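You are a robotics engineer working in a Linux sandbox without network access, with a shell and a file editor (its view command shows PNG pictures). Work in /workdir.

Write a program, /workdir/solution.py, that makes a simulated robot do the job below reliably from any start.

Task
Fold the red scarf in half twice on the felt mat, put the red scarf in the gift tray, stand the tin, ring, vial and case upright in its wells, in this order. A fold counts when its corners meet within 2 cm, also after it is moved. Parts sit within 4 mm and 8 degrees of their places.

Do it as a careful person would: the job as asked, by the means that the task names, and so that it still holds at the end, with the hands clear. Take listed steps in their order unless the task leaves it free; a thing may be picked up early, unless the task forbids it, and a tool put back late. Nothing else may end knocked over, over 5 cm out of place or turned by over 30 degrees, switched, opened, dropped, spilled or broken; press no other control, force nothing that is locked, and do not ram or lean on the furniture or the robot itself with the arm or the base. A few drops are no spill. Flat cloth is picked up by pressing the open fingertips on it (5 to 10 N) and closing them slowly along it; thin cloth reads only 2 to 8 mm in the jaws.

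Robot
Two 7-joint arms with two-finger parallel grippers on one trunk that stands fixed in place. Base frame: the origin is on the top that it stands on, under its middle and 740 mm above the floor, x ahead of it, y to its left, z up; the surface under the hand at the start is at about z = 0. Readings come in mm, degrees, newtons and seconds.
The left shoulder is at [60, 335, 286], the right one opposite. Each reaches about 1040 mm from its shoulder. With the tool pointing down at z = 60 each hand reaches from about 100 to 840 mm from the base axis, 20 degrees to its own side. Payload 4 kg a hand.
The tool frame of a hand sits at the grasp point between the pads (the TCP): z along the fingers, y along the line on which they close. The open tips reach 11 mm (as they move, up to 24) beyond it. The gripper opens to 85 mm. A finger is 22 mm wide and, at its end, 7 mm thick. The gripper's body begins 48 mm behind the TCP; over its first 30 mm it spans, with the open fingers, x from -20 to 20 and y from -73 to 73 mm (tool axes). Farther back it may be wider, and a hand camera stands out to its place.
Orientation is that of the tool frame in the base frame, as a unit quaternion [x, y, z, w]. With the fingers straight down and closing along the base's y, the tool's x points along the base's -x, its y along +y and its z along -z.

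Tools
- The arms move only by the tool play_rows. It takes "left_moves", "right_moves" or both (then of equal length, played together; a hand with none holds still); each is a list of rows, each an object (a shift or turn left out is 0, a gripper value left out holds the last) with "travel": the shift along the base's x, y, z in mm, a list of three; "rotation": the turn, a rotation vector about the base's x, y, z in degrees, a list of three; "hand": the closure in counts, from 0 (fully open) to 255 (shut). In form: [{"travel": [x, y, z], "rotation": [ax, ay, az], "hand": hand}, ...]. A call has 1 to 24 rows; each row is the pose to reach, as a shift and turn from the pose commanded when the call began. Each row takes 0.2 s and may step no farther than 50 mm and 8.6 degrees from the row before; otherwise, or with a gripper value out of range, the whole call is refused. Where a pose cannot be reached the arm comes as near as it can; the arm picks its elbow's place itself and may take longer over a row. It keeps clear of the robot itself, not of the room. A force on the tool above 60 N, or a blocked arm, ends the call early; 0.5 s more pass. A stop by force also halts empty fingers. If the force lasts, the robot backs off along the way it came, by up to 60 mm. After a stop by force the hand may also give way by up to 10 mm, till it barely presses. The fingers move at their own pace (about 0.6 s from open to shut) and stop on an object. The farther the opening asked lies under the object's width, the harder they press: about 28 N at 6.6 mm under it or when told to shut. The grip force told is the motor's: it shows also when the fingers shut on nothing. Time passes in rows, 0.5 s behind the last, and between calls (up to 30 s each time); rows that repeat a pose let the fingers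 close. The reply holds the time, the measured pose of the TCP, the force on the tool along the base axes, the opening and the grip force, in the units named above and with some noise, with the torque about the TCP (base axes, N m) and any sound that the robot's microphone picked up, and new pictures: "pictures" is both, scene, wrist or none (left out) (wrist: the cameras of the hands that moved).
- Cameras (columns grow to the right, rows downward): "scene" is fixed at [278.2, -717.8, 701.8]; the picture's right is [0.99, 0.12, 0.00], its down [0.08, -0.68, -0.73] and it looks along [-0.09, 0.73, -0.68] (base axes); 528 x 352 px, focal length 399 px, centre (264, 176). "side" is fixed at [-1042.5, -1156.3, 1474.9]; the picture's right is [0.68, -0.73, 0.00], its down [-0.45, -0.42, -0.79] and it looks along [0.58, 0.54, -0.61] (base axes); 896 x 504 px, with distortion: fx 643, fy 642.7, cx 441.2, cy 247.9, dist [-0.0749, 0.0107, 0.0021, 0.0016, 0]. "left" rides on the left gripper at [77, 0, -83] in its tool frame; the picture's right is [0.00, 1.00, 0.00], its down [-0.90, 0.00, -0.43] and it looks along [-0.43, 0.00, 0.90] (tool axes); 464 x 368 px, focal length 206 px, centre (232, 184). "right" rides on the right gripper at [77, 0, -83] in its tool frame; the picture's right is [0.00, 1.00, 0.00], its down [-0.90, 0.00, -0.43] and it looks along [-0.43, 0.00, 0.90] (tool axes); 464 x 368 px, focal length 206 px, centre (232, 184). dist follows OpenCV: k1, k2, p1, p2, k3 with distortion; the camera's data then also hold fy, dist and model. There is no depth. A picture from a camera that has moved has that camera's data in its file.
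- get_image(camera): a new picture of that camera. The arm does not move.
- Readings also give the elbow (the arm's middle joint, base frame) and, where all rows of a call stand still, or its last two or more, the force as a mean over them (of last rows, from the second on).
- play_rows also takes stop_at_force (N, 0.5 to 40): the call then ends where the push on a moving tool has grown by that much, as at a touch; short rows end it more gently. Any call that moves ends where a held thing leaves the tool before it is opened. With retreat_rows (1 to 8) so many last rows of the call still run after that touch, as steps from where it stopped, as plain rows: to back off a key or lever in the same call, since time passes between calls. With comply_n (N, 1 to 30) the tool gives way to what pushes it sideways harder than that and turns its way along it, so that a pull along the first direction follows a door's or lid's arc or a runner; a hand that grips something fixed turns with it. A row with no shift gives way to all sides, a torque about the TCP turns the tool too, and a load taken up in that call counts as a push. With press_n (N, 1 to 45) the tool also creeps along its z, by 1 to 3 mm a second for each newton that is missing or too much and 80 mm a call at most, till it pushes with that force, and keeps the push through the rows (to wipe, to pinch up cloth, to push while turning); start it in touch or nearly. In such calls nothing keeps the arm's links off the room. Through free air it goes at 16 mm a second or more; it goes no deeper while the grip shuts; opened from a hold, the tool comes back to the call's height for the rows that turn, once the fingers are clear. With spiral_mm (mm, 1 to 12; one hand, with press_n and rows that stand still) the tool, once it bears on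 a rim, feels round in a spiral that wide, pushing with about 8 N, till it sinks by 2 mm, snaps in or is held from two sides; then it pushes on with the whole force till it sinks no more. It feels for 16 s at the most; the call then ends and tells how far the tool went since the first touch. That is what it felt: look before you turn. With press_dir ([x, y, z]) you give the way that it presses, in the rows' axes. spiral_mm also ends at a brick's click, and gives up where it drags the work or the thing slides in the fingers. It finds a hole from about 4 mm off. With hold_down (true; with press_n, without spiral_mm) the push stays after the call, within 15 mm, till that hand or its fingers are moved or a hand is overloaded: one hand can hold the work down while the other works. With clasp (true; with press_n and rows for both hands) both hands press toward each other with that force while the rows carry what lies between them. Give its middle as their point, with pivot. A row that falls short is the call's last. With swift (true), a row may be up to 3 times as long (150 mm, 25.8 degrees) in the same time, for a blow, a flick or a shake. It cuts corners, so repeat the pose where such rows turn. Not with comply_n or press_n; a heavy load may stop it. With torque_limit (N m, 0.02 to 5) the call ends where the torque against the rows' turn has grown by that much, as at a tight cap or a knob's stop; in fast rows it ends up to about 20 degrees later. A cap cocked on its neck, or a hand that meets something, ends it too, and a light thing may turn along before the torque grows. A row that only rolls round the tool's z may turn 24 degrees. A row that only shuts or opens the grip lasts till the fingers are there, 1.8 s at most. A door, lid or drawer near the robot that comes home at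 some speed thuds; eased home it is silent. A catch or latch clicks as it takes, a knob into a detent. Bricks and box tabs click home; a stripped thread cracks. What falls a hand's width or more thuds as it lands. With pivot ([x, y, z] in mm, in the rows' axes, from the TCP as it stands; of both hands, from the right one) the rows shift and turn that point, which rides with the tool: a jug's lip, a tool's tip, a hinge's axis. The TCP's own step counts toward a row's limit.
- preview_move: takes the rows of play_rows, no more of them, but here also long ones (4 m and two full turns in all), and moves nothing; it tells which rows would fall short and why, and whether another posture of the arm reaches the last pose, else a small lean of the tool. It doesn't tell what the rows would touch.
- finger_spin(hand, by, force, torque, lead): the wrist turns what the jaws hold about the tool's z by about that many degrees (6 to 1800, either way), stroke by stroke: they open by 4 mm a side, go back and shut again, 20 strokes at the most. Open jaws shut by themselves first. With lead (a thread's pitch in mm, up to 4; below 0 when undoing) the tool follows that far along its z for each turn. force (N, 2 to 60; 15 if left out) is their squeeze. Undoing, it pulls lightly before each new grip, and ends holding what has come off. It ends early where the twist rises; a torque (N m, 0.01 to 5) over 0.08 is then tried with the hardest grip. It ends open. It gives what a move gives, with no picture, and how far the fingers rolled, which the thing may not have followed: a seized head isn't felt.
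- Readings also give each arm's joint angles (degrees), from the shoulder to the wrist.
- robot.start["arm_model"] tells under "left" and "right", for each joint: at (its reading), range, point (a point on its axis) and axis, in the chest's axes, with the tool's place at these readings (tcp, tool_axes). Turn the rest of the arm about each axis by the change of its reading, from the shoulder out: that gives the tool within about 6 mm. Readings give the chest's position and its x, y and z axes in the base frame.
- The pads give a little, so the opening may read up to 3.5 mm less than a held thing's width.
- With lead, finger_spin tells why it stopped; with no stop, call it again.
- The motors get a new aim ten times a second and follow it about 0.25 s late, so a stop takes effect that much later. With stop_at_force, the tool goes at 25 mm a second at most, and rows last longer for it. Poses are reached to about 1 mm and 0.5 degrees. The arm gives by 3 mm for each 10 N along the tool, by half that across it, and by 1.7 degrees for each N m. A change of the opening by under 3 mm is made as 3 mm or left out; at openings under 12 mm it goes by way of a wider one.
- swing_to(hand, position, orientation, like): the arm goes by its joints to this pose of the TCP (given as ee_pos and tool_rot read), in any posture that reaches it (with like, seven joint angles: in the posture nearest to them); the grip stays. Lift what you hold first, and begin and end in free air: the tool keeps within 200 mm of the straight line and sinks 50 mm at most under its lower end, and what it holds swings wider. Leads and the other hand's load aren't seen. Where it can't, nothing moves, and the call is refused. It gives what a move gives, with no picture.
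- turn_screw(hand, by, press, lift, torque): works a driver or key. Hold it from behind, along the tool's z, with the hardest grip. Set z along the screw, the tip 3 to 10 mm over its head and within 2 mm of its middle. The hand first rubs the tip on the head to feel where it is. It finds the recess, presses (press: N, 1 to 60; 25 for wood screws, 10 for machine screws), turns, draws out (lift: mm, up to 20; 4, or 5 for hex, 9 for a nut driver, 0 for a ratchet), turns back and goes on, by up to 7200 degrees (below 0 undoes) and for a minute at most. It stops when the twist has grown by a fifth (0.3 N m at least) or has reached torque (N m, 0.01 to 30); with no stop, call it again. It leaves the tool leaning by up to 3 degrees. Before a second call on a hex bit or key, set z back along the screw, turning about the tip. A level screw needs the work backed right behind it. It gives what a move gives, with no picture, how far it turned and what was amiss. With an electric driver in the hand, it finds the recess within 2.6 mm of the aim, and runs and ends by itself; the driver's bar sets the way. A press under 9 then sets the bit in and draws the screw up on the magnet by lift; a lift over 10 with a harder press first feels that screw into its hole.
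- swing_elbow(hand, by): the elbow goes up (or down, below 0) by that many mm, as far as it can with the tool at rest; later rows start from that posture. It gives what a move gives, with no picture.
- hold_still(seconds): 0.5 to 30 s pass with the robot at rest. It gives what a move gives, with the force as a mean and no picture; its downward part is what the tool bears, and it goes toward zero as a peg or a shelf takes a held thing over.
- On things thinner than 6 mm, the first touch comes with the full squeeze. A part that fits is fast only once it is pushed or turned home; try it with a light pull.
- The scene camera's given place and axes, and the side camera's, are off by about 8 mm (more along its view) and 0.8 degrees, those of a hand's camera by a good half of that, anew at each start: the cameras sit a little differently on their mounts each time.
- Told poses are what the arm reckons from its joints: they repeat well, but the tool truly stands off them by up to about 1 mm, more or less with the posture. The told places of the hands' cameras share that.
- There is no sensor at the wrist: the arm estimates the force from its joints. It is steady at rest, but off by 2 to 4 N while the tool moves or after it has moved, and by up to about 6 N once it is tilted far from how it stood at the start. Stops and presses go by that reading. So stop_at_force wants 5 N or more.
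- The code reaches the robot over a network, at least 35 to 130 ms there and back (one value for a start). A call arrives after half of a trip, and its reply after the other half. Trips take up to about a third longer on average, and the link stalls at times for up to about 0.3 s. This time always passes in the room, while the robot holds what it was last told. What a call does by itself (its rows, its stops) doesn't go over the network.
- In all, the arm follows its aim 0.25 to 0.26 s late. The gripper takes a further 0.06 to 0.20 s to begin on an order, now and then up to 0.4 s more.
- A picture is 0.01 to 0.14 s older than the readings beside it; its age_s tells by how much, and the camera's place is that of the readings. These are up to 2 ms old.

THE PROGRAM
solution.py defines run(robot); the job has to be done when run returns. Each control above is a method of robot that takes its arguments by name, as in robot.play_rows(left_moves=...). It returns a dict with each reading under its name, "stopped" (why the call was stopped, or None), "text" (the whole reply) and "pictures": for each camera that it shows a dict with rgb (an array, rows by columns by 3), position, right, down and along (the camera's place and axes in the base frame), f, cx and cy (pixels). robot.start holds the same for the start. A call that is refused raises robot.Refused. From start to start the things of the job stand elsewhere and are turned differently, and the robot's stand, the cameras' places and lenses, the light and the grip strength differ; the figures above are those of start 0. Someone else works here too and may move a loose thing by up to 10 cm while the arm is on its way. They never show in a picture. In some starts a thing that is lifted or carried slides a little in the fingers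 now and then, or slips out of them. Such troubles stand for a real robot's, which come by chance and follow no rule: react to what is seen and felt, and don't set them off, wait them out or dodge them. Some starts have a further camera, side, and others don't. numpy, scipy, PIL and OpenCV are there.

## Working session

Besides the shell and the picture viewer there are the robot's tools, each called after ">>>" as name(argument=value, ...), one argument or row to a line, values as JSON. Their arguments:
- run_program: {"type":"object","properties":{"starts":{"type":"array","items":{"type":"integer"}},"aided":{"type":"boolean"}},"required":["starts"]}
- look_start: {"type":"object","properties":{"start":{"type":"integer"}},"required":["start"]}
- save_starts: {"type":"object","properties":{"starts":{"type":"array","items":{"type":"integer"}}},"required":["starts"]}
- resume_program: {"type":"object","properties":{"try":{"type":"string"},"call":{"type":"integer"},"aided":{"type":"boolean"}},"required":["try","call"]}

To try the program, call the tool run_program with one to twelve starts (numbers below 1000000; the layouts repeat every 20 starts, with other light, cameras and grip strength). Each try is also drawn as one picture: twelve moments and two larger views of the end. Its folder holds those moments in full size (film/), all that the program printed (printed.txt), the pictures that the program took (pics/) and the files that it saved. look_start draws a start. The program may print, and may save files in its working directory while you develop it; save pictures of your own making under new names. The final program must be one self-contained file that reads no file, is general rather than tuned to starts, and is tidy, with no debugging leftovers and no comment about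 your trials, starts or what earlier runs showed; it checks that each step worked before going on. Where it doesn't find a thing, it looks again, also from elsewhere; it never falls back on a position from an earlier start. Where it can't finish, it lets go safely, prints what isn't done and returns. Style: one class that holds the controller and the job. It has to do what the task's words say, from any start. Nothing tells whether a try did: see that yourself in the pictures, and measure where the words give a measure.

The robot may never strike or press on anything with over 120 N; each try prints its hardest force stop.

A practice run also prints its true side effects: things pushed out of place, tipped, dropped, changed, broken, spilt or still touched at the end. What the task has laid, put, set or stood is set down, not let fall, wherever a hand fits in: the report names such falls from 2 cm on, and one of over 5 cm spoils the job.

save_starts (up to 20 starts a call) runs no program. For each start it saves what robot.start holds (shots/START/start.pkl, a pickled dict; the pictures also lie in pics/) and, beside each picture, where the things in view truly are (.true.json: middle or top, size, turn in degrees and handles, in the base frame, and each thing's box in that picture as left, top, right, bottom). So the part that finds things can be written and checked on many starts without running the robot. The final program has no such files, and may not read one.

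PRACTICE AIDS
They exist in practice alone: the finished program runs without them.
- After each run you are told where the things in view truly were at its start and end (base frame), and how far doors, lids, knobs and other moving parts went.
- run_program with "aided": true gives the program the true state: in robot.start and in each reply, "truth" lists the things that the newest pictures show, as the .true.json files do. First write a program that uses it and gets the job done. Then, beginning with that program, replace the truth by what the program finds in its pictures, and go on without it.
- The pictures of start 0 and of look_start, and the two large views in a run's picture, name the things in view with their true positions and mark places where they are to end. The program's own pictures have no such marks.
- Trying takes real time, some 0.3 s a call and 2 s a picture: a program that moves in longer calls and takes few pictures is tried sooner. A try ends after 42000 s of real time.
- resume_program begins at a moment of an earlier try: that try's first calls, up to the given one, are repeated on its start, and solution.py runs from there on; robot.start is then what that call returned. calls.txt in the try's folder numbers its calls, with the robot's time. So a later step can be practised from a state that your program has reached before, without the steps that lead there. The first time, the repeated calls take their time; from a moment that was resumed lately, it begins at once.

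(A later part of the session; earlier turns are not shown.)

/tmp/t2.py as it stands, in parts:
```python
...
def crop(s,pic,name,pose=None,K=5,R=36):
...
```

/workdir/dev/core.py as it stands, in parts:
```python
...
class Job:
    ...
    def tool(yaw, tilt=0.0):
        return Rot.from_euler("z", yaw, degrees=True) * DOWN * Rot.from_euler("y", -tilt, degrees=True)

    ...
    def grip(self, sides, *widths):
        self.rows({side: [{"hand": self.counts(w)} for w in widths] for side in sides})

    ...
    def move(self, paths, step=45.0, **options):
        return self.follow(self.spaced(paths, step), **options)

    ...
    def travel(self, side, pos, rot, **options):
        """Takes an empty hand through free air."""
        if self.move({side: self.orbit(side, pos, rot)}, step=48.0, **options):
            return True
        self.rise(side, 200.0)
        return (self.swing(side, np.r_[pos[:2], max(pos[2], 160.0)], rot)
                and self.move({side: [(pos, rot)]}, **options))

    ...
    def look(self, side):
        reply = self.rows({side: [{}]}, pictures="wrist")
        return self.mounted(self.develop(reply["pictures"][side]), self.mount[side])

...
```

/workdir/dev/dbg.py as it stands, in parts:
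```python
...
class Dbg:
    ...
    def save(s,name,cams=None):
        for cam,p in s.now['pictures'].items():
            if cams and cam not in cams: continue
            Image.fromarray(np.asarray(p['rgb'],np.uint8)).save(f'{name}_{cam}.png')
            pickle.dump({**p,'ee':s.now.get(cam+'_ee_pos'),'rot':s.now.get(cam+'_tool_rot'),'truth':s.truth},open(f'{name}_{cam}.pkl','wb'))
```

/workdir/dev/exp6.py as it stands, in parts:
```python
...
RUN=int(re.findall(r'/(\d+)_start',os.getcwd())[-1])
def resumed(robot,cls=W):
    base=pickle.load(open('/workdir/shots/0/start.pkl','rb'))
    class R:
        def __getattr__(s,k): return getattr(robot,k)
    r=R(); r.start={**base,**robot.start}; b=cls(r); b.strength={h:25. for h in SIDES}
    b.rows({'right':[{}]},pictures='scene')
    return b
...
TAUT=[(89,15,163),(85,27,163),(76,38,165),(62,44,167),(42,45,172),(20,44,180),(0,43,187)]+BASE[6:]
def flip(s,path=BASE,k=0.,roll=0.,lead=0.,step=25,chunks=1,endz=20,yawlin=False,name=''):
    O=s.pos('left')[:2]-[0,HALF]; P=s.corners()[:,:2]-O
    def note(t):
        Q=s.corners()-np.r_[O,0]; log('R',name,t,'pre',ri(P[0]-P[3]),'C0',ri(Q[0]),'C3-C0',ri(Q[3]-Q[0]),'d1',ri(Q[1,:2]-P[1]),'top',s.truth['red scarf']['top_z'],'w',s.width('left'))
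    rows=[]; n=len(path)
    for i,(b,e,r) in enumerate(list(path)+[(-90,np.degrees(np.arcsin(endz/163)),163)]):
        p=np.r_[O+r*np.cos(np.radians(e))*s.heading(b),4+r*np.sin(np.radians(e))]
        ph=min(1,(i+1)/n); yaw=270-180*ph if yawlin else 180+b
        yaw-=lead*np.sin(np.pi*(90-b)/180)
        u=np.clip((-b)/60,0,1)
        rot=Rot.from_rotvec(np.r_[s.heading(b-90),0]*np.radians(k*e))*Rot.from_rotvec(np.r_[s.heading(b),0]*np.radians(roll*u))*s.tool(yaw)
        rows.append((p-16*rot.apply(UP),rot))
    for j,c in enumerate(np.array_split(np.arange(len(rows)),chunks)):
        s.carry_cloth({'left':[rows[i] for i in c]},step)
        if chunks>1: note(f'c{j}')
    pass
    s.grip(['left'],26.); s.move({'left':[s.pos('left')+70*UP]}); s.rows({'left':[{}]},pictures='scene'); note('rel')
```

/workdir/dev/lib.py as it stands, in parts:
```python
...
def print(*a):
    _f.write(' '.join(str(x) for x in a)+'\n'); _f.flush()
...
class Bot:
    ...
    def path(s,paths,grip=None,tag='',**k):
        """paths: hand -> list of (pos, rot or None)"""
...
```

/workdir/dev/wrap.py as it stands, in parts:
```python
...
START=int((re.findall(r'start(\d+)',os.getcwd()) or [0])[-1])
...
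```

>>> resume_program(
  try="057_start32",
  call=45,
  aided=true,
)

```text
start 32: the program ran to its end; ended at 106 s after 6 calls; force stops 0; side effects: none; picture: runs/064_start32/film.png
truly, at the start (base frame, mm): red scarf middle [350.0, 3.0, 3.0], its own corners [[170.0, 183.0, 3.0], [170.0, -177.0, 3.0], [530.0, -177.0, 3.0], [530.0, 183.0, 3.0]], 100% lying open; felt mat top [410.0, 23.0, 3.0], turned 90.0 degrees; gift tray top [242.0, -388.0, 4.0], turned 90.0 degrees; hair pin tin middle [75.0, -614.0, 13.0], turned 163.0 degrees; wooden scarf ring middle [369.0, -690.0, 13.0], turned 30.0 degrees; glitter vial middle [468.0, -695.0, 21.0], turned -77.0 degrees; brooch case middle [290.0, -664.0, 15.0], turned -11.0 degrees; bare hair stick middle [182.0, -797.0, 22.0], turned -90.0 degrees; bare hair stick middle [182.0, -835.0, 22.0], turned -90.0 degrees; bare hair stick middle [182.0, -873.0, 22.0], turned -90.0 degrees; stick rest middle [160.0, -835.0, 11.0], turned -90.0 degrees; pearl bead middle [210.0, -980.0, 11.0], turned -90.0 degrees; pearl bead middle [160.0, -980.0, 11.0], turned -90.0 degrees; spacer bead middle [110.0, -980.0, 8.0], turned -90.0 degrees; small wicker basket middle [457.0, -438.0, 20.0], turned -92.0 degrees; bead tray middle [160.0, -1080.0, 5.0], turned -90.0 degrees
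truly, at the end (base frame, mm): red scarf middle [381.0, 2.0, 7.0], its own corners [[462.0, -91.0, 4.0], [472.0, -75.0, 3.0], [474.0, -78.0, 4.0], [448.0, -96.0, 3.0]], 26% lying open; felt mat top [410.0, 23.0, 3.0], turned 90.0 degrees; gift tray top [242.0, -388.0, 4.0], turned 90.0 degrees; hair pin tin middle [75.0, -614.0, 13.0], turned 163.0 degrees; wooden scarf ring middle [369.0, -690.0, 13.0], turned 30.0 degrees; glitter vial middle [468.0, -695.0, 21.0], turned -77.0 degrees; brooch case middle [290.0, -664.0, 15.0], turned -11.0 degrees; small wicker basket middle [457.0, -438.0, 20.0], turned -92.0 degrees; gift tray middle [242.0, -428.0, 15.0], turned -90.0 degrees
```

>>> resume_program(
  try="057_start38",
  call=44,
  aided=true,
)

```text
start 38: the program ran to its end; ended at 115 s after 6 calls; force stops 0; side effects: none; picture: runs/065_start38/film.png
truly, at the start (base frame, mm): red scarf middle [350.0, 353.0, 3.0], its own corners [[170.0, 533.0, 3.0], [170.0, 173.0, 3.0], [530.0, 173.0, 3.0], [530.0, 533.0, 3.0]], 100% lying open; felt mat top [410.0, 373.0, 3.0], turned 90.0 degrees; gift tray top [242.0, -37.0, 4.0], turned 90.0 degrees; hair pin tin middle [373.0, -303.0, 13.0], turned -97.0 degrees; wooden scarf ring middle [189.0, -349.0, 13.0], turned 143.0 degrees; glitter vial middle [449.0, -348.0, 21.0], turned 24.0 degrees; brooch case middle [179.0, -275.0, 15.0], turned -66.0 degrees; small wicker basket middle [482.0, -85.0, 20.0], turned -90.0 degrees; gift tray middle [242.0, -77.0, 15.0], turned -90.0 degrees
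truly, at the end (base frame, mm): red scarf middle [379.0, 231.0, 9.0], its own corners [[467.0, 144.0, 4.0], [462.0, 151.0, 3.0], [469.0, 148.0, 4.0], [447.0, 136.0, 3.0]], 25% lying open; felt mat top [410.0, 373.0, 3.0], turned 90.0 degrees; gift tray top [242.0, -37.0, 4.0], turned 90.0 degrees; hair pin tin middle [373.0, -303.0, 13.0], turned -97.0 degrees; wooden scarf ring middle [189.0, -349.0, 13.0], turned 143.0 degrees; glitter vial middle [449.0, -348.0, 21.0], turned 24.0 degrees; brooch case middle [179.0, -275.0, 15.0], turned -66.0 degrees; small wicker basket middle [482.0, -85.0, 20.0], turned -90.0 degrees; gift tray middle [242.0, -77.0, 15.0], turned -90.0 degrees
```

>>> resume_program(
  try="057_start22",
  call=45,
  aided=true,
)

```text
start 22: the program ran to its end; ended at 108 s after 6 calls; force stops 0; side effects: none; picture: runs/066_start22/film.png
truly, at the start (base frame, mm): red scarf middle [400.0, 153.0, 3.0], its own corners [[220.0, 333.0, 3.0], [220.0, -27.0, 3.0], [580.0, -27.0, 3.0], [580.0, 333.0, 3.0]], 100% lying open; felt mat top [460.0, 173.0, 3.0], turned 90.0 degrees; gift tray top [292.0, -237.0, 4.0], turned 90.0 degrees; hair pin tin middle [545.0, -533.0, 13.0], turned -57.0 degrees; wooden scarf ring middle [162.0, -542.0, 13.0], turned -142.0 degrees; glitter vial middle [370.0, -502.0, 21.0], turned 82.0 degrees; brooch case middle [302.0, -531.0, 15.0], turned -171.0 degrees; bare hair stick middle [232.0, -646.0, 22.0], turned -90.0 degrees; gift tray middle [292.0, -277.0, 15.0], turned -90.0 degrees; small wicker basket middle [531.0, -291.0, 20.0], turned -88.0 degrees; bare hair stick middle [232.0, -684.0, 22.0], turned -90.0 degrees; hair stick pattern card middle [619.0, -845.0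, 133.0], turned -90.0 degrees; bare hair stick middle [232.0, -722.0, 22.0], turned -90.0 degrees; stick rest middle [210.0, -685.0, 11.0], turned -90.0 degrees; pearl bead middle [260.0, -830.0, 11.0], turned -90.0 degrees
truly, at the end (base frame, mm): red scarf middle [380.0, 32.0, 8.0], its own corners [[466.0, -53.0, 4.0], [470.0, -44.0, 4.0], [470.0, -51.0, 4.0], [453.0, -59.0, 4.0]], 25% lying open; felt mat top [460.0, 173.0, 3.0], turned 90.0 degrees; gift tray top [292.0, -237.0, 4.0], turned 90.0 degrees; hair pin tin middle [545.0, -533.0, 13.0], turned -57.0 degrees; wooden scarf ring middle [162.0, -542.0, 13.0], turned -142.0 degrees; glitter vial middle [370.0, -502.0, 21.0], turned 82.0 degrees; brooch case middle [302.0, -531.0, 15.0], turned -171.0 degrees; small wicker basket middle [531.0, -291.0, 20.0], turned -88.0 degrees; gift tray middle [292.0, -277.0, 15.0], turned -90.0 degrees; bare hair stick middle [232.0, -646.0, 22.0], turned -90.0 degrees
```

```bash
cd /workdir; grep -h '^R' runs/06[3-6]_*/log.txt | cut -c3-
```

```text
31 TAUT rel pre [-8,4] C0 [152,-187,5] C3-C0 [-12,-5,-2] d1 [2,1] top 29.0 w 25.7
32 TAUT rel pre [-4,2] C0 [152,-191,4] C3-C0 [-14,-5,-1] d1 [2,3] top 28.0 w 25.6
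38 TAUT rel pre [-1,1] C0 [157,-185,4] C3-C0 [-20,-8,-1] d1 [3,4] top 42.0 w 25.6
22 TAUT rel pre [-10,6] C0 [156,-180,4] C3-C0 [-13,-6,0] d1 [1,2] top 28.0 w 25.5
```

```bash
cd /workdir && python3 - <<'E'
p='dev/exp6.py'; s=open(p).read()
s=s.replace("name=''):","name='',peek=False):")
s=s.replace("    s.grip(['left'],26.);","""    if peek:
        s.travel('right',np.r_[O+[45,-245],150],s.tool(90,45)); s.move({'right':[(np.r_[O+[45,-245],80],s.tool(90,50))]}); s.look('right')
    s.grip(['left'],26.);""")
s=s.replace("note('rel')","note('rel')\n    if peek: s.look('right')")
open(p,'w').write(s)
E
cat > solution.py <<'E'
import sys; sys.path.insert(0,'/workdir/dev')
from exp6 import *
def run(robot):
    flip(resumed(robot),name=f'{START} TAUT',path=TAUT,peek=True)
E
```

```text
(no output)
```

>>> resume_program(
  try="057_start38",
  call=44,
  aided=true,
)

```text
start 38: the program ran to its end; ended at 122 s after 10 calls; force stops 0; side effects: none; picture: runs/067_start38/film.png
truly, at the start (base frame, mm): red scarf middle [350.0, 353.0, 3.0], its own corners [[170.0, 533.0, 3.0], [170.0, 173.0, 3.0], [530.0, 173.0, 3.0], [530.0, 533.0, 3.0]], 100% lying open; felt mat top [410.0, 373.0, 3.0], turned 90.0 degrees; gift tray top [242.0, -37.0, 4.0], turned 90.0 degrees; hair pin tin middle [373.0, -303.0, 13.0], turned -97.0 degrees; wooden scarf ring middle [189.0, -349.0, 13.0], turned 143.0 degrees; glitter vial middle [449.0, -348.0, 21.0], turned 24.0 degrees; brooch case middle [179.0, -275.0, 15.0], turned -66.0 degrees; small wicker basket middle [482.0, -85.0, 20.0], turned -90.0 degrees; gift tray middle [242.0, -77.0, 15.0], turned -90.0 degrees
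truly, at the end (base frame, mm): red scarf middle [379.0, 231.0, 9.0], its own corners [[465.0, 144.0, 4.0], [462.0, 151.0, 3.0], [468.0, 148.0, 4.0], [446.0, 135.0, 3.0]], 25% lying open; felt mat top [410.0, 373.0, 3.0], turned 90.0 degrees; gift tray top [242.0, -37.0, 4.0], turned 90.0 degrees; hair pin tin middle [373.0, -303.0, 13.0], turned -97.0 degrees; wooden scarf ring middle [189.0, -349.0, 13.0], turned 143.0 degrees; glitter vial middle [449.0, -348.0, 21.0], turned 24.0 degrees; brooch case middle [179.0, -275.0, 15.0], turned -66.0 degrees; small wicker basket middle [482.0, -85.0, 20.0], turned -90.0 degrees; gift tray middle [242.0, -77.0, 15.0], turned -90.0 degrees
```

>>> resume_program(
  try="057_start32",
  call=45,
  aided=true,
)

```text
start 32: the program ran to its end; ended at 112 s after 10 calls; force stops 0; side effects: none; picture: runs/068_start32/film.png
truly, at the start (base frame, mm): red scarf middle [350.0, 3.0, 3.0], its own corners [[170.0, 183.0, 3.0], [170.0, -177.0, 3.0], [530.0, -177.0, 3.0], [530.0, 183.0, 3.0]], 100% lying open; felt mat top [410.0, 23.0, 3.0], turned 90.0 degrees; gift tray top [242.0, -388.0, 4.0], turned 90.0 degrees; hair pin tin middle [75.0, -614.0, 13.0], turned 163.0 degrees; wooden scarf ring middle [369.0, -690.0, 13.0], turned 30.0 degrees; glitter vial middle [468.0, -695.0, 21.0], turned -77.0 degrees; brooch case middle [290.0, -664.0, 15.0], turned -11.0 degrees; bare hair stick middle [182.0, -797.0, 22.0], turned -90.0 degrees; bare hair stick middle [182.0, -835.0, 22.0], turned -90.0 degrees; bare hair stick middle [182.0, -873.0, 22.0], turned -90.0 degrees; stick rest middle [160.0, -835.0, 11.0], turned -90.0 degrees; pearl bead middle [210.0, -980.0, 11.0], turned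 -90.0 degrees; pearl bead middle [160.0, -980.0, 11.0], turned -90.0 degrees; spacer bead middle [110.0, -980.0, 8.0], turned -90.0 degrees; small wicker basket middle [457.0, -438.0, 20.0], turned -92.0 degrees; bead tray middle [160.0, -1080.0, 5.0], turned -90.0 degrees
truly, at the end (base frame, mm): red scarf middle [381.0, 2.0, 7.0], its own corners [[462.0, -93.0, 4.0], [472.0, -75.0, 3.0], [475.0, -78.0, 4.0], [443.0, -98.0, 3.0]], 26% lying open; felt mat top [410.0, 23.0, 3.0], turned 90.0 degrees; gift tray top [242.0, -388.0, 4.0], turned 90.0 degrees; hair pin tin middle [75.0, -614.0, 13.0], turned 163.0 degrees; wooden scarf ring middle [369.0, -690.0, 13.0], turned 30.0 degrees; glitter vial middle [468.0, -695.0, 21.0], turned -77.0 degrees; brooch case middle [290.0, -664.0, 15.0], turned -11.0 degrees; small wicker basket middle [457.0, -438.0, 20.0], turned -92.0 degrees; gift tray middle [242.0, -428.0, 15.0], turned -90.0 degrees
```

```bash
cd /workdir && grep -h '^R' runs/06[78]_*/log.txt | cut -c3-; python3 - <<'E'
from PIL import Image
import glob
fs=sorted(glob.glob('/workdir/runs/06[78]_*/v*right.png')); print(fs)
o=Image.new('RGB',(1600,1000))
for i,f in enumerate(fs): o.paste(Image.open(f).crop((112,70,352,220)).resize((800,500),Image.LANCZOS),(i%2*800,i//2*500))
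o.save('/tmp/a.png')
E
```

```text
38 TAUT rel pre [-1,1] C0 [155,-185,4] C3-C0 [-19,-9,-1] d1 [3,4] top 44.0 w 25.6
32 TAUT rel pre [-4,2] C0 [152,-193,4] C3-C0 [-19,-5,-1] d1 [2,3] top 25.0 w 25.6
['/workdir/runs/067_start38/v006_flip_right.png', '/workdir/runs/067_start38/v010_flip_right.png', '/workdir/runs/068_start32/v006_flip_right.png', '/workdir/runs/068_start32/v010_flip_right.png']
```

View /tmp/a.png

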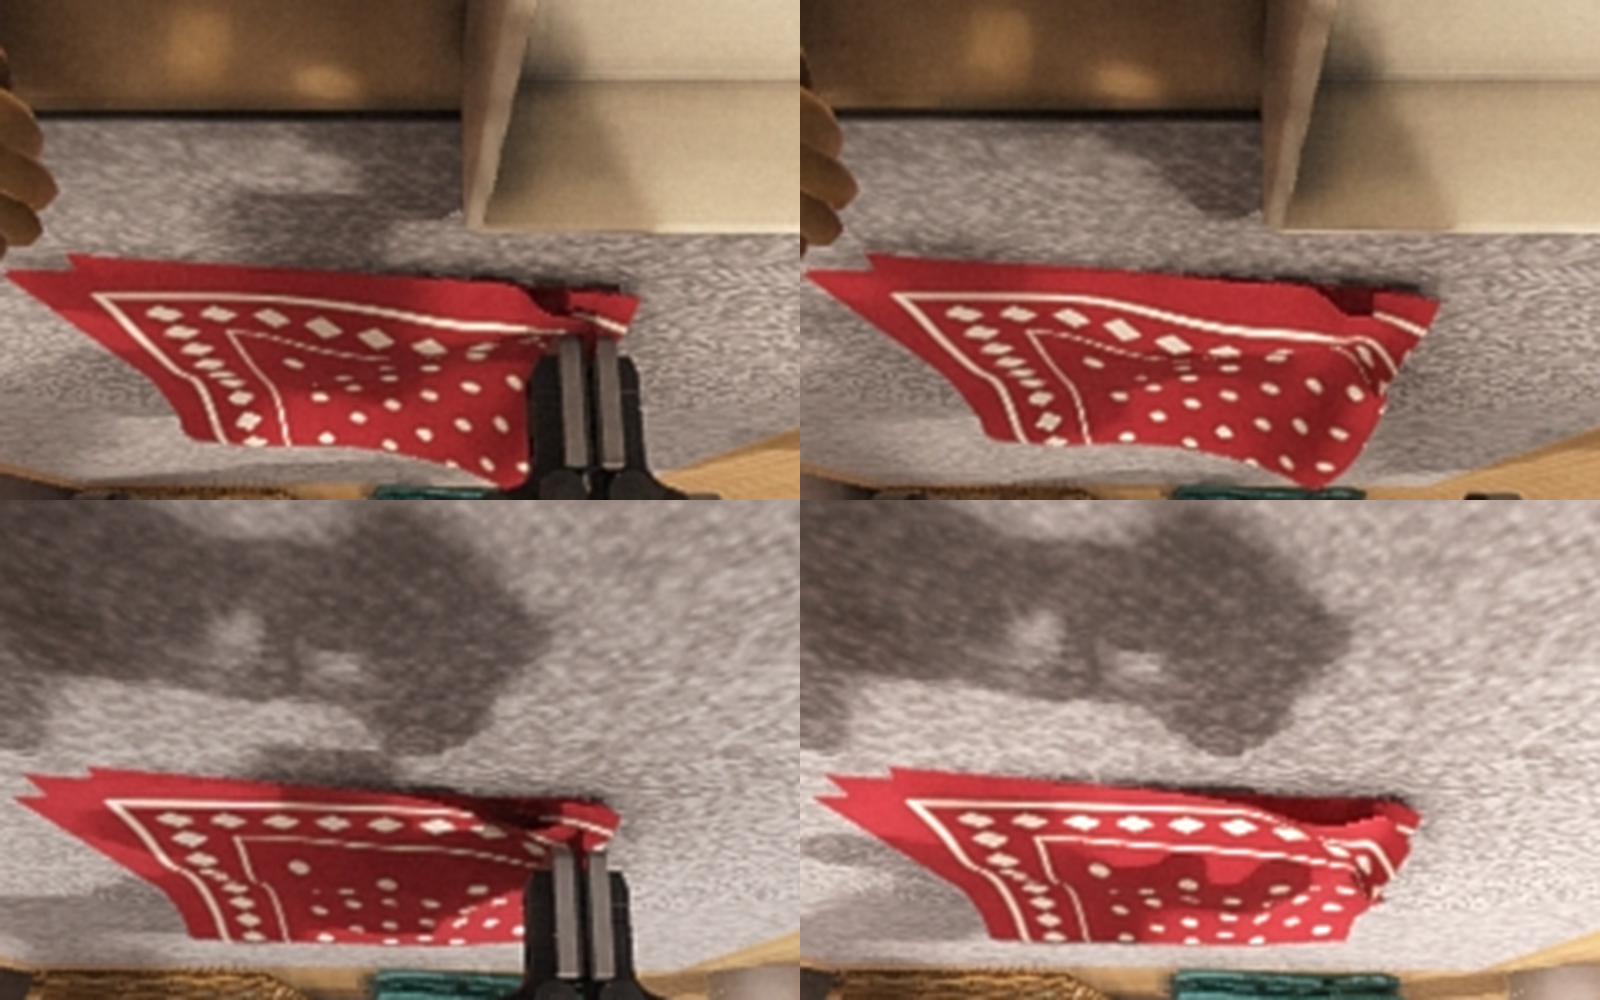

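```bash
cd /workdir; python3 - <<'E'
p='dev/exp6.py'; s=open(p).read()
s=s.replace("peek=False):","peek=False,mid=0.,tail=None):")
s=s.replace("list(path)+[(-90,np.degrees(np.arcsin(endz/163)),163)]","list(path)+[(np.degrees(np.arctan2(y,x)),np.degrees(np.arctan2(z,np.hypot(x,y))),np.linalg.norm([x,y,z])) for x,y,z in (tail or [(0,-162,endz)])]")
s=s.replace("np.radians(roll*u))","np.radians(roll*u+mid*np.cos(np.radians(b))**2))")
open(p,'w').write(s)
E
cat > solution.py <<'E'
import sys; sys.path.insert(0,'/workdir/dev')
from exp6 import *
V={69:dict(tail=[(38,-158,25),(36,-158,12),(0,-162,12)]),70:dict(lead=35),71:dict(mid=40),72:dict(mid=-40)}
def run(robot):
    flip(resumed(robot),name=f'{START} {V[RUN]}',path=TAUT,**V[RUN])
E
```

```text
(no output)
```

>>> resume_program(
  try="057_start38",
  call=44,
  aided=true,
)

```text
start 38: the program ran to its end; ended at 116 s after 6 calls; force stops 0; side effects: none; picture: runs/069_start38/film.png
truly, at the start (base frame, mm): red scarf middle [350.0, 353.0, 3.0], its own corners [[170.0, 533.0, 3.0], [170.0, 173.0, 3.0], [530.0, 173.0, 3.0], [530.0, 533.0, 3.0]], 100% lying open; felt mat top [410.0, 373.0, 3.0], turned 90.0 degrees; gift tray top [242.0, -37.0, 4.0], turned 90.0 degrees; hair pin tin middle [373.0, -303.0, 13.0], turned -97.0 degrees; wooden scarf ring middle [189.0, -349.0, 13.0], turned 143.0 degrees; glitter vial middle [449.0, -348.0, 21.0], turned 24.0 degrees; brooch case middle [179.0, -275.0, 15.0], turned -66.0 degrees; small wicker basket middle [482.0, -85.0, 20.0], turned -90.0 degrees; gift tray middle [242.0, -77.0, 15.0], turned -90.0 degrees
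truly, at the end (base frame, mm): red scarf middle [366.0, 218.0, 8.0], its own corners [[455.0, 128.0, 3.0], [429.0, 125.0, 3.0], [423.0, 111.0, 3.0], [430.0, 117.0, 4.0]], 27% lying open; felt mat top [410.0, 373.0, 3.0], turned 90.0 degrees; gift tray top [242.0, -37.0, 4.0], turned 90.0 degrees; hair pin tin middle [373.0, -303.0, 13.0], turned -97.0 degrees; wooden scarf ring middle [189.0, -349.0, 13.0], turned 143.0 degrees; glitter vial middle [449.0, -348.0, 21.0], turned 24.0 degrees; brooch case middle [179.0, -275.0, 15.0], turned -66.0 degrees; small wicker basket middle [482.0, -85.0, 20.0], turned -90.0 degrees; gift tray middle [242.0, -77.0, 15.0], turned -90.0 degrees
```

>>> resume_program(
  try="057_start38",
  call=44,
  aided=true,
)

```text
start 38: the program ran to its end; ended at 116 s after 6 calls; force stops 0; side effects: none; picture: runs/070_start38/film.png
truly, at the start (base frame, mm): red scarf middle [350.0, 353.0, 3.0], its own corners [[170.0, 533.0, 3.0], [170.0, 173.0, 3.0], [530.0, 173.0, 3.0], [530.0, 533.0, 3.0]], 100% lying open; felt mat top [410.0, 373.0, 3.0], turned 90.0 degrees; gift tray top [242.0, -37.0, 4.0], turned 90.0 degrees; hair pin tin middle [373.0, -303.0, 13.0], turned -97.0 degrees; wooden scarf ring middle [189.0, -349.0, 13.0], turned 143.0 degrees; glitter vial middle [449.0, -348.0, 21.0], turned 24.0 degrees; brooch case middle [179.0, -275.0, 15.0], turned -66.0 degrees; small wicker basket middle [482.0, -85.0, 20.0], turned -90.0 degrees; gift tray middle [242.0, -77.0, 15.0], turned -90.0 degrees
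truly, at the end (base frame, mm): red scarf middle [380.0, 232.0, 9.0], its own corners [[468.0, 146.0, 4.0], [462.0, 151.0, 3.0], [470.0, 149.0, 4.0], [454.0, 141.0, 4.0]], 25% lying open; felt mat top [410.0, 373.0, 3.0], turned 90.0 degrees; gift tray top [242.0, -37.0, 4.0], turned 90.0 degrees; hair pin tin middle [373.0, -303.0, 13.0], turned -97.0 degrees; wooden scarf ring middle [189.0, -349.0, 13.0], turned 143.0 degrees; glitter vial middle [449.0, -348.0, 21.0], turned 24.0 degrees; brooch case middle [179.0, -275.0, 15.0], turned -66.0 degrees; small wicker basket middle [482.0, -85.0, 20.0], turned -90.0 degrees; gift tray middle [242.0, -77.0, 15.0], turned -90.0 degrees
```

>>> resume_program(
  try="057_start38",
  call=44,
  aided=true,
)

```text
start 38: the program ran to its end; ended at 117 s after 6 calls; force stops 0; side effects: none; picture: runs/071_start38/film.png
truly, at the start (base frame, mm): red scarf middle [350.0, 353.0, 3.0], its own corners [[170.0, 533.0, 3.0], [170.0, 173.0, 3.0], [530.0, 173.0, 3.0], [530.0, 533.0, 3.0]], 100% lying open; felt mat top [410.0, 373.0, 3.0], turned 90.0 degrees; gift tray top [242.0, -37.0, 4.0], turned 90.0 degrees; hair pin tin middle [373.0, -303.0, 13.0], turned -97.0 degrees; wooden scarf ring middle [189.0, -349.0, 13.0], turned 143.0 degrees; glitter vial middle [449.0, -348.0, 21.0], turned 24.0 degrees; brooch case middle [179.0, -275.0, 15.0], turned -66.0 degrees; small wicker basket middle [482.0, -85.0, 20.0], turned -90.0 degrees; gift tray middle [242.0, -77.0, 15.0], turned -90.0 degrees
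truly, at the end (base frame, mm): red scarf middle [381.0, 233.0, 9.0], its own corners [[472.0, 149.0, 4.0], [462.0, 151.0, 3.0], [470.0, 149.0, 4.0], [462.0, 147.0, 4.0]], 24% lying open; felt mat top [410.0, 373.0, 3.0], turned 90.0 degrees; gift tray top [242.0, -37.0, 4.0], turned 90.0 degrees; hair pin tin middle [373.0, -303.0, 13.0], turned -97.0 degrees; wooden scarf ring middle [189.0, -349.0, 13.0], turned 143.0 degrees; glitter vial middle [449.0, -348.0, 21.0], turned 24.0 degrees; brooch case middle [179.0, -275.0, 15.0], turned -66.0 degrees; small wicker basket middle [482.0, -85.0, 20.0], turned -90.0 degrees; gift tray middle [242.0, -77.0, 15.0], turned -90.0 degrees
```

>>> resume_program(
  try="057_start38",
  call=44,
  aided=true,
)

```text
start 38: the program ran to its end; ended at 116 s after 6 calls; force stops 0; side effects: none; picture: runs/072_start38/film.png
truly, at the start (base frame, mm): red scarf middle [350.0, 353.0, 3.0], its own corners [[170.0, 533.0, 3.0], [170.0, 173.0, 3.0], [530.0, 173.0, 3.0], [530.0, 533.0, 3.0]], 100% lying open; felt mat top [410.0, 373.0, 3.0], turned 90.0 degrees; gift tray top [242.0, -37.0, 4.0], turned 90.0 degrees; hair pin tin middle [373.0, -303.0, 13.0], turned -97.0 degrees; wooden scarf ring middle [189.0, -349.0, 13.0], turned 143.0 degrees; glitter vial middle [449.0, -348.0, 21.0], turned 24.0 degrees; brooch case middle [179.0, -275.0, 15.0], turned -66.0 degrees; small wicker basket middle [482.0, -85.0, 20.0], turned -90.0 degrees; gift tray middle [242.0, -77.0, 15.0], turned -90.0 degrees
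truly, at the end (base frame, mm): red scarf middle [379.0, 230.0, 10.0], its own corners [[466.0, 144.0, 4.0], [462.0, 151.0, 3.0], [467.0, 146.0, 4.0], [450.0, 137.0, 4.0]], 24% lying open; felt mat top [410.0, 373.0, 3.0], turned 90.0 degrees; gift tray top [242.0, -37.0, 4.0], turned 90.0 degrees; hair pin tin middle [373.0, -303.0, 13.0], turned -97.0 degrees; wooden scarf ring middle [189.0, -349.0, 13.0], turned 143.0 degrees; glitter vial middle [449.0, -348.0, 21.0], turned 24.0 degrees; brooch case middle [179.0, -275.0, 15.0], turned -66.0 degrees; small wicker basket middle [482.0, -85.0, 20.0], turned -90.0 degrees; gift tray middle [242.0, -77.0, 15.0], turned -90.0 degrees
```

```bash
cd /workdir && grep -h '^R' runs/069_*/log.txt runs/07[0-2]_*/log.txt | cut -c3-
```

```text
38 {'tail': [(38, -158, 25), (36, -158, 12), (0, -162, 12)]} rel pre [-1,1] C0 [145,-201,3] C3-C0 [-25,-11,1] d1 [-30,-22] top 41.0 w 25.6
38 {'lead': 35} rel pre [-1,1] C0 [158,-183,4] C3-C0 [-14,-5,0] d1 [3,4] top 42.0 w 25.6
38 {'mid': 40} rel pre [-1,1] C0 [162,-180,4] C3-C0 [-10,-2,0] d1 [3,4] top 43.0 w 25.6
38 {'mid': -40} rel pre [-1,1] C0 [156,-185,4] C3-C0 [-16,-7,0] d1 [3,4] top 44.0 w 25.6
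```

```bash
cd /workdir; python3 - <<'E'
p='dev/exp6.py'; s=open(p).read()
s=s.replace("tail=None):","tail=None,prof=None):")
s=s.replace("np.radians(roll*u+mid*np.cos(np.radians(b))**2))","np.radians(np.interp(-b,[-90,-60,-30,0,30,60,90],prof) if prof else roll*u+mid*np.cos(np.radians(b))**2))")
open(p,'w').write(s)
E
cat > solution.py <<'E'
import sys; sys.path.insert(0,'/workdir/dev')
from exp6 import *
V={73:dict(mid=60),74:dict(mid=40,lead=35),75:dict(prof=[0,-15,10,45,55,45,8]),76:dict(prof=[0,35,50,40,20,5,0])}
def run(robot):
    flip(resumed(robot),name=f'{START} {V[RUN]}',path=TAUT,**V[RUN])
E
```

```text
(no output)
```

>>> resume_program(
  try="057_start38",
  call=44,
  aided=true,
)

```text
start 38: the program ran to its end; ended at 116 s after 6 calls; force stops 0; side effects: none; picture: runs/073_start38/film.png
truly, at the start (base frame, mm): red scarf middle [350.0, 353.0, 3.0], its own corners [[170.0, 533.0, 3.0], [170.0, 173.0, 3.0], [530.0, 173.0, 3.0], [530.0, 533.0, 3.0]], 100% lying open; felt mat top [410.0, 373.0, 3.0], turned 90.0 degrees; gift tray top [242.0, -37.0, 4.0], turned 90.0 degrees; hair pin tin middle [373.0, -303.0, 13.0], turned -97.0 degrees; wooden scarf ring middle [189.0, -349.0, 13.0], turned 143.0 degrees; glitter vial middle [449.0, -348.0, 21.0], turned 24.0 degrees; brooch case middle [179.0, -275.0, 15.0], turned -66.0 degrees; small wicker basket middle [482.0, -85.0, 20.0], turned -90.0 degrees; gift tray middle [242.0, -77.0, 15.0], turned -90.0 degrees
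truly, at the end (base frame, mm): red scarf middle [381.0, 234.0, 9.0], its own corners [[470.0, 150.0, 5.0], [462.0, 151.0, 3.0], [471.0, 149.0, 4.0], [462.0, 148.0, 4.0]], 24% lying open; felt mat top [410.0, 373.0, 3.0], turned 90.0 degrees; gift tray top [242.0, -37.0, 4.0], turned 90.0 degrees; hair pin tin middle [373.0, -303.0, 13.0], turned -97.0 degrees; wooden scarf ring middle [189.0, -349.0, 13.0], turned 143.0 degrees; glitter vial middle [449.0, -348.0, 21.0], turned 24.0 degrees; brooch case middle [179.0, -275.0, 15.0], turned -66.0 degrees; small wicker basket middle [482.0, -85.0, 20.0], turned -90.0 degrees; gift tray middle [242.0, -77.0, 15.0], turned -90.0 degrees
```

>>> resume_program(
  try="057_start38",
  call=44,
  aided=true,
)

```text
start 38: the program ran to its end; ended at 116 s after 6 calls; force stops 0; side effects: none; picture: runs/074_start38/film.png
truly, at the start (base frame, mm): red scarf middle [350.0, 353.0, 3.0], its own corners [[170.0, 533.0, 3.0], [170.0, 173.0, 3.0], [530.0, 173.0, 3.0], [530.0, 533.0, 3.0]], 100% lying open; felt mat top [410.0, 373.0, 3.0], turned 90.0 degrees; gift tray top [242.0, -37.0, 4.0], turned 90.0 degrees; hair pin tin middle [373.0, -303.0, 13.0], turned -97.0 degrees; wooden scarf ring middle [189.0, -349.0, 13.0], turned 143.0 degrees; glitter vial middle [449.0, -348.0, 21.0], turned 24.0 degrees; brooch case middle [179.0, -275.0, 15.0], turned -66.0 degrees; small wicker basket middle [482.0, -85.0, 20.0], turned -90.0 degrees; gift tray middle [242.0, -77.0, 15.0], turned -90.0 degrees
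truly, at the end (base frame, mm): red scarf middle [381.0, 230.0, 9.0], its own corners [[469.0, 142.0, 5.0], [462.0, 151.0, 3.0], [469.0, 149.0, 4.0], [462.0, 141.0, 4.0]], 24% lying open; felt mat top [410.0, 373.0, 3.0], turned 90.0 degrees; gift tray top [242.0, -37.0, 4.0], turned 90.0 degrees; hair pin tin middle [373.0, -303.0, 13.0], turned -97.0 degrees; wooden scarf ring middle [189.0, -349.0, 13.0], turned 143.0 degrees; glitter vial middle [449.0, -348.0, 21.0], turned 24.0 degrees; brooch case middle [179.0, -275.0, 15.0], turned -66.0 degrees; small wicker basket middle [482.0, -85.0, 20.0], turned -90.0 degrees; gift tray middle [242.0, -77.0, 15.0], turned -90.0 degrees
```

>>> resume_program(
  try="057_start38",
  call=44,
  aided=true,
)

```text
start 38: the program ran to its end; ended at 116 s after 6 calls; force stops 0; side effects: none; picture: runs/075_start38/film.png
truly, at the start (base frame, mm): red scarf middle [350.0, 353.0, 3.0], its own corners [[170.0, 533.0, 3.0], [170.0, 173.0, 3.0], [530.0, 173.0, 3.0], [530.0, 533.0, 3.0]], 100% lying open; felt mat top [410.0, 373.0, 3.0], turned 90.0 degrees; gift tray top [242.0, -37.0, 4.0], turned 90.0 degrees; hair pin tin middle [373.0, -303.0, 13.0], turned -97.0 degrees; wooden scarf ring middle [189.0, -349.0, 13.0], turned 143.0 degrees; glitter vial middle [449.0, -348.0, 21.0], turned 24.0 degrees; brooch case middle [179.0, -275.0, 15.0], turned -66.0 degrees; small wicker basket middle [482.0, -85.0, 20.0], turned -90.0 degrees; gift tray middle [242.0, -77.0, 15.0], turned -90.0 degrees
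truly, at the end (base frame, mm): red scarf middle [380.0, 231.0, 9.0], its own corners [[465.0, 141.0, 5.0], [462.0, 150.0, 3.0], [469.0, 147.0, 4.0], [453.0, 136.0, 4.0]], 25% lying open; felt mat top [410.0, 373.0, 3.0], turned 90.0 degrees; gift tray top [242.0, -37.0, 4.0], turned 90.0 degrees; hair pin tin middle [373.0, -303.0, 13.0], turned -97.0 degrees; wooden scarf ring middle [189.0, -349.0, 13.0], turned 143.0 degrees; glitter vial middle [449.0, -348.0, 21.0], turned 24.0 degrees; brooch case middle [179.0, -275.0, 15.0], turned -66.0 degrees; small wicker basket middle [482.0, -85.0, 20.0], turned -90.0 degrees; gift tray middle [242.0, -77.0, 15.0], turned -90.0 degrees
```

>>> resume_program(
  try="057_start38",
  call=44,
  aided=true,
)

```text
start 38: the program ran to its end; ended at 116 s after 6 calls; force stops 0; side effects: none; picture: runs/076_start38/film.png
truly, at the start (base frame, mm): red scarf middle [350.0, 353.0, 3.0], its own corners [[170.0, 533.0, 3.0], [170.0, 173.0, 3.0], [530.0, 173.0, 3.0], [530.0, 533.0, 3.0]], 100% lying open; felt mat top [410.0, 373.0, 3.0], turned 90.0 degrees; gift tray top [242.0, -37.0, 4.0], turned 90.0 degrees; hair pin tin middle [373.0, -303.0, 13.0], turned -97.0 degrees; wooden scarf ring middle [189.0, -349.0, 13.0], turned 143.0 degrees; glitter vial middle [449.0, -348.0, 21.0], turned 24.0 degrees; brooch case middle [179.0, -275.0, 15.0], turned -66.0 degrees; small wicker basket middle [482.0, -85.0, 20.0], turned -90.0 degrees; gift tray middle [242.0, -77.0, 15.0], turned -90.0 degrees
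truly, at the end (base frame, mm): red scarf middle [379.0, 233.0, 9.0], its own corners [[467.0, 147.0, 4.0], [464.0, 154.0, 3.0], [471.0, 151.0, 4.0], [460.0, 146.0, 4.0]], 24% lying open; felt mat top [410.0, 373.0, 3.0], turned 90.0 degrees; gift tray top [242.0, -37.0, 4.0], turned 90.0 degrees; hair pin tin middle [373.0, -303.0, 13.0], turned -97.0 degrees; wooden scarf ring middle [189.0, -349.0, 13.0], turned 143.0 degrees; glitter vial middle [449.0, -348.0, 21.0], turned 24.0 degrees; brooch case middle [179.0, -275.0, 15.0], turned -66.0 degrees; small wicker basket middle [482.0, -85.0, 20.0], turned -90.0 degrees; gift tray middle [242.0, -77.0, 15.0], turned -90.0 degrees
```

```bash
cd /workdir && grep -h '^R' runs/07[3-6]_*/log.txt | cut -c3-
```

```text
38 {'mid': 60} rel pre [-1,1] C0 [160,-179,5] C3-C0 [-8,-2,-1] d1 [3,4] top 46.0 w 25.6
38 {'mid': 40, 'lead': 35} rel pre [-1,1] C0 [159,-187,5] C3-C0 [-7,-1,-1] d1 [3,4] top 36.0 w 25.6
38 {'prof': [0, -15, 10, 45, 55, 45, 8]} rel pre [-1,1] C0 [155,-188,5] C3-C0 [-12,-5,-1] d1 [3,3] top 38.0 w 25.6
38 {'prof': [0, 35, 50, 40, 20, 5, 0]} rel pre [-1,1] C0 [157,-182,4] C3-C0 [-7,-1,0] d1 [5,7] top 42.0 w 25.6
```

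```bash
cd /workdir; cat > solution.py <<'E'
import sys; sys.path.insert(0,'/workdir/dev')
from exp6 import *
def run(robot):
    flip(resumed(robot),name=f'{START}',path=TAUT,prof=[0,22,42,48,35,14,0],lead=20)
E
```

```text
(no output)
```

>>> resume_program(
  try="057_start31",
  call=45,
  aided=true,
)

```text
start 31: the program ran to its end; ended at 105 s after 6 calls; force stops 0; side effects: none; picture: runs/077_start31/film.png
truly, at the start (base frame, mm): red scarf middle [400.0, 53.0, 3.0], its own corners [[220.0, 233.0, 3.0], [220.0, -127.0, 3.0], [580.0, -127.0, 3.0], [580.0, 233.0, 3.0]], 100% lying open; felt mat top [460.0, 73.0, 3.0], turned 90.0 degrees; gift tray top [292.0, -337.0, 4.0], turned 90.0 degrees; hair pin tin middle [389.0, -616.0, 13.0], turned -72.0 degrees; wooden scarf ring middle [167.0, -580.0, 13.0], turned 93.0 degrees; glitter vial middle [100.0, -637.0, 21.0], turned 35.0 degrees; brooch case middle [513.0, -626.0, 15.0], turned 39.0 degrees; bare hair stick middle [232.0, -746.0, 22.0], turned -90.0 degrees; bare hair stick middle [232.0, -784.0, 22.0], turned -90.0 degrees; stick rest middle [210.0, -785.0, 11.0], turned -90.0 degrees; bare hair stick middle [232.0, -822.0, 22.0], turned -90.0 degrees; spacer bead middle [160.0, -930.0, 8.0], turned -90.0 degrees; pearl bead middle [210.0, -930.0, 11.0], turned -90.0 degrees; pearl bead middle [260.0, -930.0, 11.0], turned -90.0 degrees
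truly, at the end (base frame, mm): red scarf middle [381.0, 6.0, 7.0], its own corners [[465.0, -82.0, 5.0], [472.0, -70.0, 3.0], [475.0, -73.0, 4.0], [463.0, -80.0, 4.0]], 26% lying open; felt mat top [460.0, 73.0, 3.0], turned 90.0 degrees; gift tray top [292.0, -337.0, 4.0], turned 90.0 degrees; hair pin tin middle [389.0, -616.0, 13.0], turned -72.0 degrees; wooden scarf ring middle [167.0, -580.0, 13.0], turned 93.0 degrees; glitter vial middle [100.0, -637.0, 21.0], turned 35.0 degrees; brooch case middle [513.0, -626.0, 15.0], turned 39.0 degrees; small wicker basket middle [522.0, -391.0, 20.0], turned -99.0 degrees; gift tray middle [292.0, -377.0, 15.0], turned -90.0 degrees
```

>>> resume_program(
  try="057_start32",
  call=45,
  aided=true,
)

```text
start 32: the program ran to its end; ended at 106 s after 6 calls; force stops 0; side effects: none; picture: runs/078_start32/film.png
truly, at the start (base frame, mm): red scarf middle [350.0, 3.0, 3.0], its own corners [[170.0, 183.0, 3.0], [170.0, -177.0, 3.0], [530.0, -177.0, 3.0], [530.0, 183.0, 3.0]], 100% lying open; felt mat top [410.0, 23.0, 3.0], turned 90.0 degrees; gift tray top [242.0, -388.0, 4.0], turned 90.0 degrees; hair pin tin middle [75.0, -614.0, 13.0], turned 163.0 degrees; wooden scarf ring middle [369.0, -690.0, 13.0], turned 30.0 degrees; glitter vial middle [468.0, -695.0, 21.0], turned -77.0 degrees; brooch case middle [290.0, -664.0, 15.0], turned -11.0 degrees; bare hair stick middle [182.0, -797.0, 22.0], turned -90.0 degrees; bare hair stick middle [182.0, -835.0, 22.0], turned -90.0 degrees; bare hair stick middle [182.0, -873.0, 22.0], turned -90.0 degrees; stick rest middle [160.0, -835.0, 11.0], turned -90.0 degrees; pearl bead middle [210.0, -980.0, 11.0], turned -90.0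 degrees; pearl bead middle [160.0, -980.0, 11.0], turned -90.0 degrees; spacer bead middle [110.0, -980.0, 8.0], turned -90.0 degrees; small wicker basket middle [457.0, -438.0, 20.0], turned -92.0 degrees; bead tray middle [160.0, -1080.0, 5.0], turned -90.0 degrees
truly, at the end (base frame, mm): red scarf middle [384.0, 5.0, 7.0], its own corners [[470.0, -83.0, 5.0], [473.0, -74.0, 3.0], [476.0, -76.0, 4.0], [460.0, -85.0, 4.0]], 26% lying open; felt mat top [410.0, 23.0, 3.0], turned 90.0 degrees; gift tray top [242.0, -388.0, 4.0], turned 90.0 degrees; hair pin tin middle [75.0, -614.0, 13.0], turned 163.0 degrees; wooden scarf ring middle [369.0, -690.0, 13.0], turned 30.0 degrees; glitter vial middle [468.0, -695.0, 21.0], turned -77.0 degrees; brooch case middle [290.0, -664.0, 15.0], turned -11.0 degrees; small wicker basket middle [457.0, -438.0, 20.0], turned -92.0 degrees; gift tray middle [242.0, -428.0, 15.0], turned -90.0 degrees
```

>>> resume_program(
  try="057_start34",
  call=45,
  aided=true,
)

```text
start 34: the program ran to its end; ended at 113 s after 6 calls; force stops 0; side effects: none; picture: runs/079_start34/film.png
truly, at the start (base frame, mm): red scarf middle [400.0, 53.0, 3.0], its own corners [[220.0, 233.0, 3.0], [220.0, -127.0, 3.0], [580.0, -127.0, 3.0], [580.0, 233.0, 3.0]], 100% lying open; felt mat top [460.0, 73.0, 3.0], turned 90.0 degrees; gift tray top [292.0, -338.0, 4.0], turned 90.0 degrees; hair pin tin middle [150.0, -597.0, 13.0], turned -50.0 degrees; wooden scarf ring middle [526.0, -609.0, 13.0], turned 136.0 degrees; glitter vial middle [460.0, -618.0, 21.0], turned 139.0 degrees; brooch case middle [388.0, -598.0, 15.0], turned -114.0 degrees; gift tray middle [292.0, -378.0, 15.0], turned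 -90.0 degrees; small wicker basket middle [496.0, -387.0, 20.0], turned -90.0 degrees; bare hair stick middle [232.0, -747.0, 22.0], turned -90.0 degrees; bare hair stick middle [232.0, -785.0, 22.0], turned -90.0 degrees; stick rest middle [210.0, -785.0, 11.0], turned -90.0 degrees; bare hair stick middle [232.0, -823.0, 22.0], turned -90.0 degrees
truly, at the end (base frame, mm): red scarf middle [383.0, 4.0, 8.0], its own corners [[469.0, -84.0, 4.0], [474.0, -71.0, 3.0], [474.0, -75.0, 4.0], [463.0, -85.0, 4.0]], 25% lying open; felt mat top [460.0, 73.0, 3.0], turned 90.0 degrees; gift tray top [292.0, -338.0, 4.0], turned 90.0 degrees; hair pin tin middle [150.0, -597.0, 13.0], turned -50.0 degrees; wooden scarf ring middle [526.0, -609.0, 13.0], turned 136.0 degrees; glitter vial middle [460.0, -618.0, 21.0], turned 139.0 degrees; brooch case middle [388.0, -598.0, 15.0], turned -114.0 degrees; small wicker basket middle [496.0, -387.0, 20.0], turned -90.0 degrees; gift tray middle [292.0, -378.0, 15.0], turned -90.0 degrees
```

>>> resume_program(
  try="057_start22",
  call=45,
  aided=true,
)

```text
start 22: the program ran to its end; ended at 109 s after 6 calls; force stops 0; side effects: none; picture: runs/080_start22/film.png
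truly, at the start (base frame, mm): red scarf middle [400.0, 153.0, 3.0], its own corners [[220.0, 333.0, 3.0], [220.0, -27.0, 3.0], [580.0, -27.0, 3.0], [580.0, 333.0, 3.0]], 100% lying open; felt mat top [460.0, 173.0, 3.0], turned 90.0 degrees; gift tray top [292.0, -237.0, 4.0], turned 90.0 degrees; hair pin tin middle [545.0, -533.0, 13.0], turned -57.0 degrees; wooden scarf ring middle [162.0, -542.0, 13.0], turned -142.0 degrees; glitter vial middle [370.0, -502.0, 21.0], turned 82.0 degrees; brooch case middle [302.0, -531.0, 15.0], turned -171.0 degrees; bare hair stick middle [232.0, -646.0, 22.0], turned -90.0 degrees; gift tray middle [292.0, -277.0, 15.0], turned -90.0 degrees; small wicker basket middle [531.0, -291.0, 20.0], turned -88.0 degrees; bare hair stick middle [232.0, -684.0, 22.0], turned -90.0 degrees; hair stick pattern card middle [619.0, -845.0, 133.0], turned -90.0 degrees; bare hair stick middle [232.0, -722.0, 22.0], turned -90.0 degrees; stick rest middle [210.0, -685.0, 11.0], turned -90.0 degrees; pearl bead middle [260.0, -830.0, 11.0], turned -90.0 degrees
truly, at the end (base frame, mm): red scarf middle [382.0, 33.0, 8.0], its own corners [[469.0, -54.0, 4.0], [472.0, -42.0, 3.0], [471.0, -49.0, 3.0], [468.0, -47.0, 4.0]], 25% lying open; felt mat top [460.0, 173.0, 3.0], turned 90.0 degrees; gift tray top [292.0, -237.0, 4.0], turned 90.0 degrees; hair pin tin middle [545.0, -533.0, 13.0], turned -57.0 degrees; wooden scarf ring middle [162.0, -542.0, 13.0], turned -142.0 degrees; glitter vial middle [370.0, -502.0, 21.0], turned 82.0 degrees; brooch case middle [302.0, -531.0, 15.0], turned -171.0 degrees; small wicker basket middle [531.0, -291.0, 20.0], turned -88.0 degrees; gift tray middle [292.0, -277.0, 15.0], turned -90.0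 degrees; bare hair stick middle [232.0, -646.0, 22.0], turned -90.0 degrees
```

>>> resume_program(
  try="057_start29",
  call=45,
  aided=true,
)

```text
start 29: the program ran to its end; ended at 107 s after 6 calls; force stops 0; side effects: none; picture: runs/081_start29/film.png
truly, at the start (base frame, mm): red scarf middle [350.0, -97.0, 3.0], its own corners [[170.0, 83.0, 3.0], [170.0, -277.0, 3.0], [530.0, -277.0, 3.0], [530.0, 83.0, 3.0]], 100% lying open; felt mat top [410.0, -77.0, 3.0], turned 90.0 degrees; gift tray top [242.0, -488.0, 4.0], turned 90.0 degrees; hair pin tin middle [11.0, -748.0, 13.0], turned 102.0 degrees; wooden scarf ring middle [230.0, -786.0, 13.0], turned 176.0 degrees; glitter vial middle [86.0, -677.0, 21.0], turned -39.0 degrees; brooch case middle [464.0, -746.0, 15.0], turned -91.0 degrees; small wicker basket middle [462.0, -536.0, 20.0], turned -96.0 degrees; gift tray middle [242.0, -528.0, 15.0], turned -90.0 degrees
truly, at the end (base frame, mm): red scarf middle [383.0, -82.0, 7.0], its own corners [[470.0, -171.0, 4.0], [475.0, -156.0, 3.0], [474.0, -162.0, 3.0], [465.0, -167.0, 4.0]], 25% lying open; felt mat top [410.0, -77.0, 3.0], turned 90.0 degrees; gift tray top [242.0, -488.0, 4.0], turned 90.0 degrees; hair pin tin middle [11.0, -748.0, 13.0], turned 102.0 degrees; wooden scarf ring middle [230.0, -786.0, 13.0], turned 176.0 degrees; glitter vial middle [86.0, -677.0, 21.0], turned -39.0 degrees; brooch case middle [464.0, -746.0, 15.0], turned -91.0 degrees; small wicker basket middle [462.0, -536.0, 20.0], turned -96.0 degrees; gift tray middle [242.0, -528.0, 15.0], turned -90.0 degrees
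```

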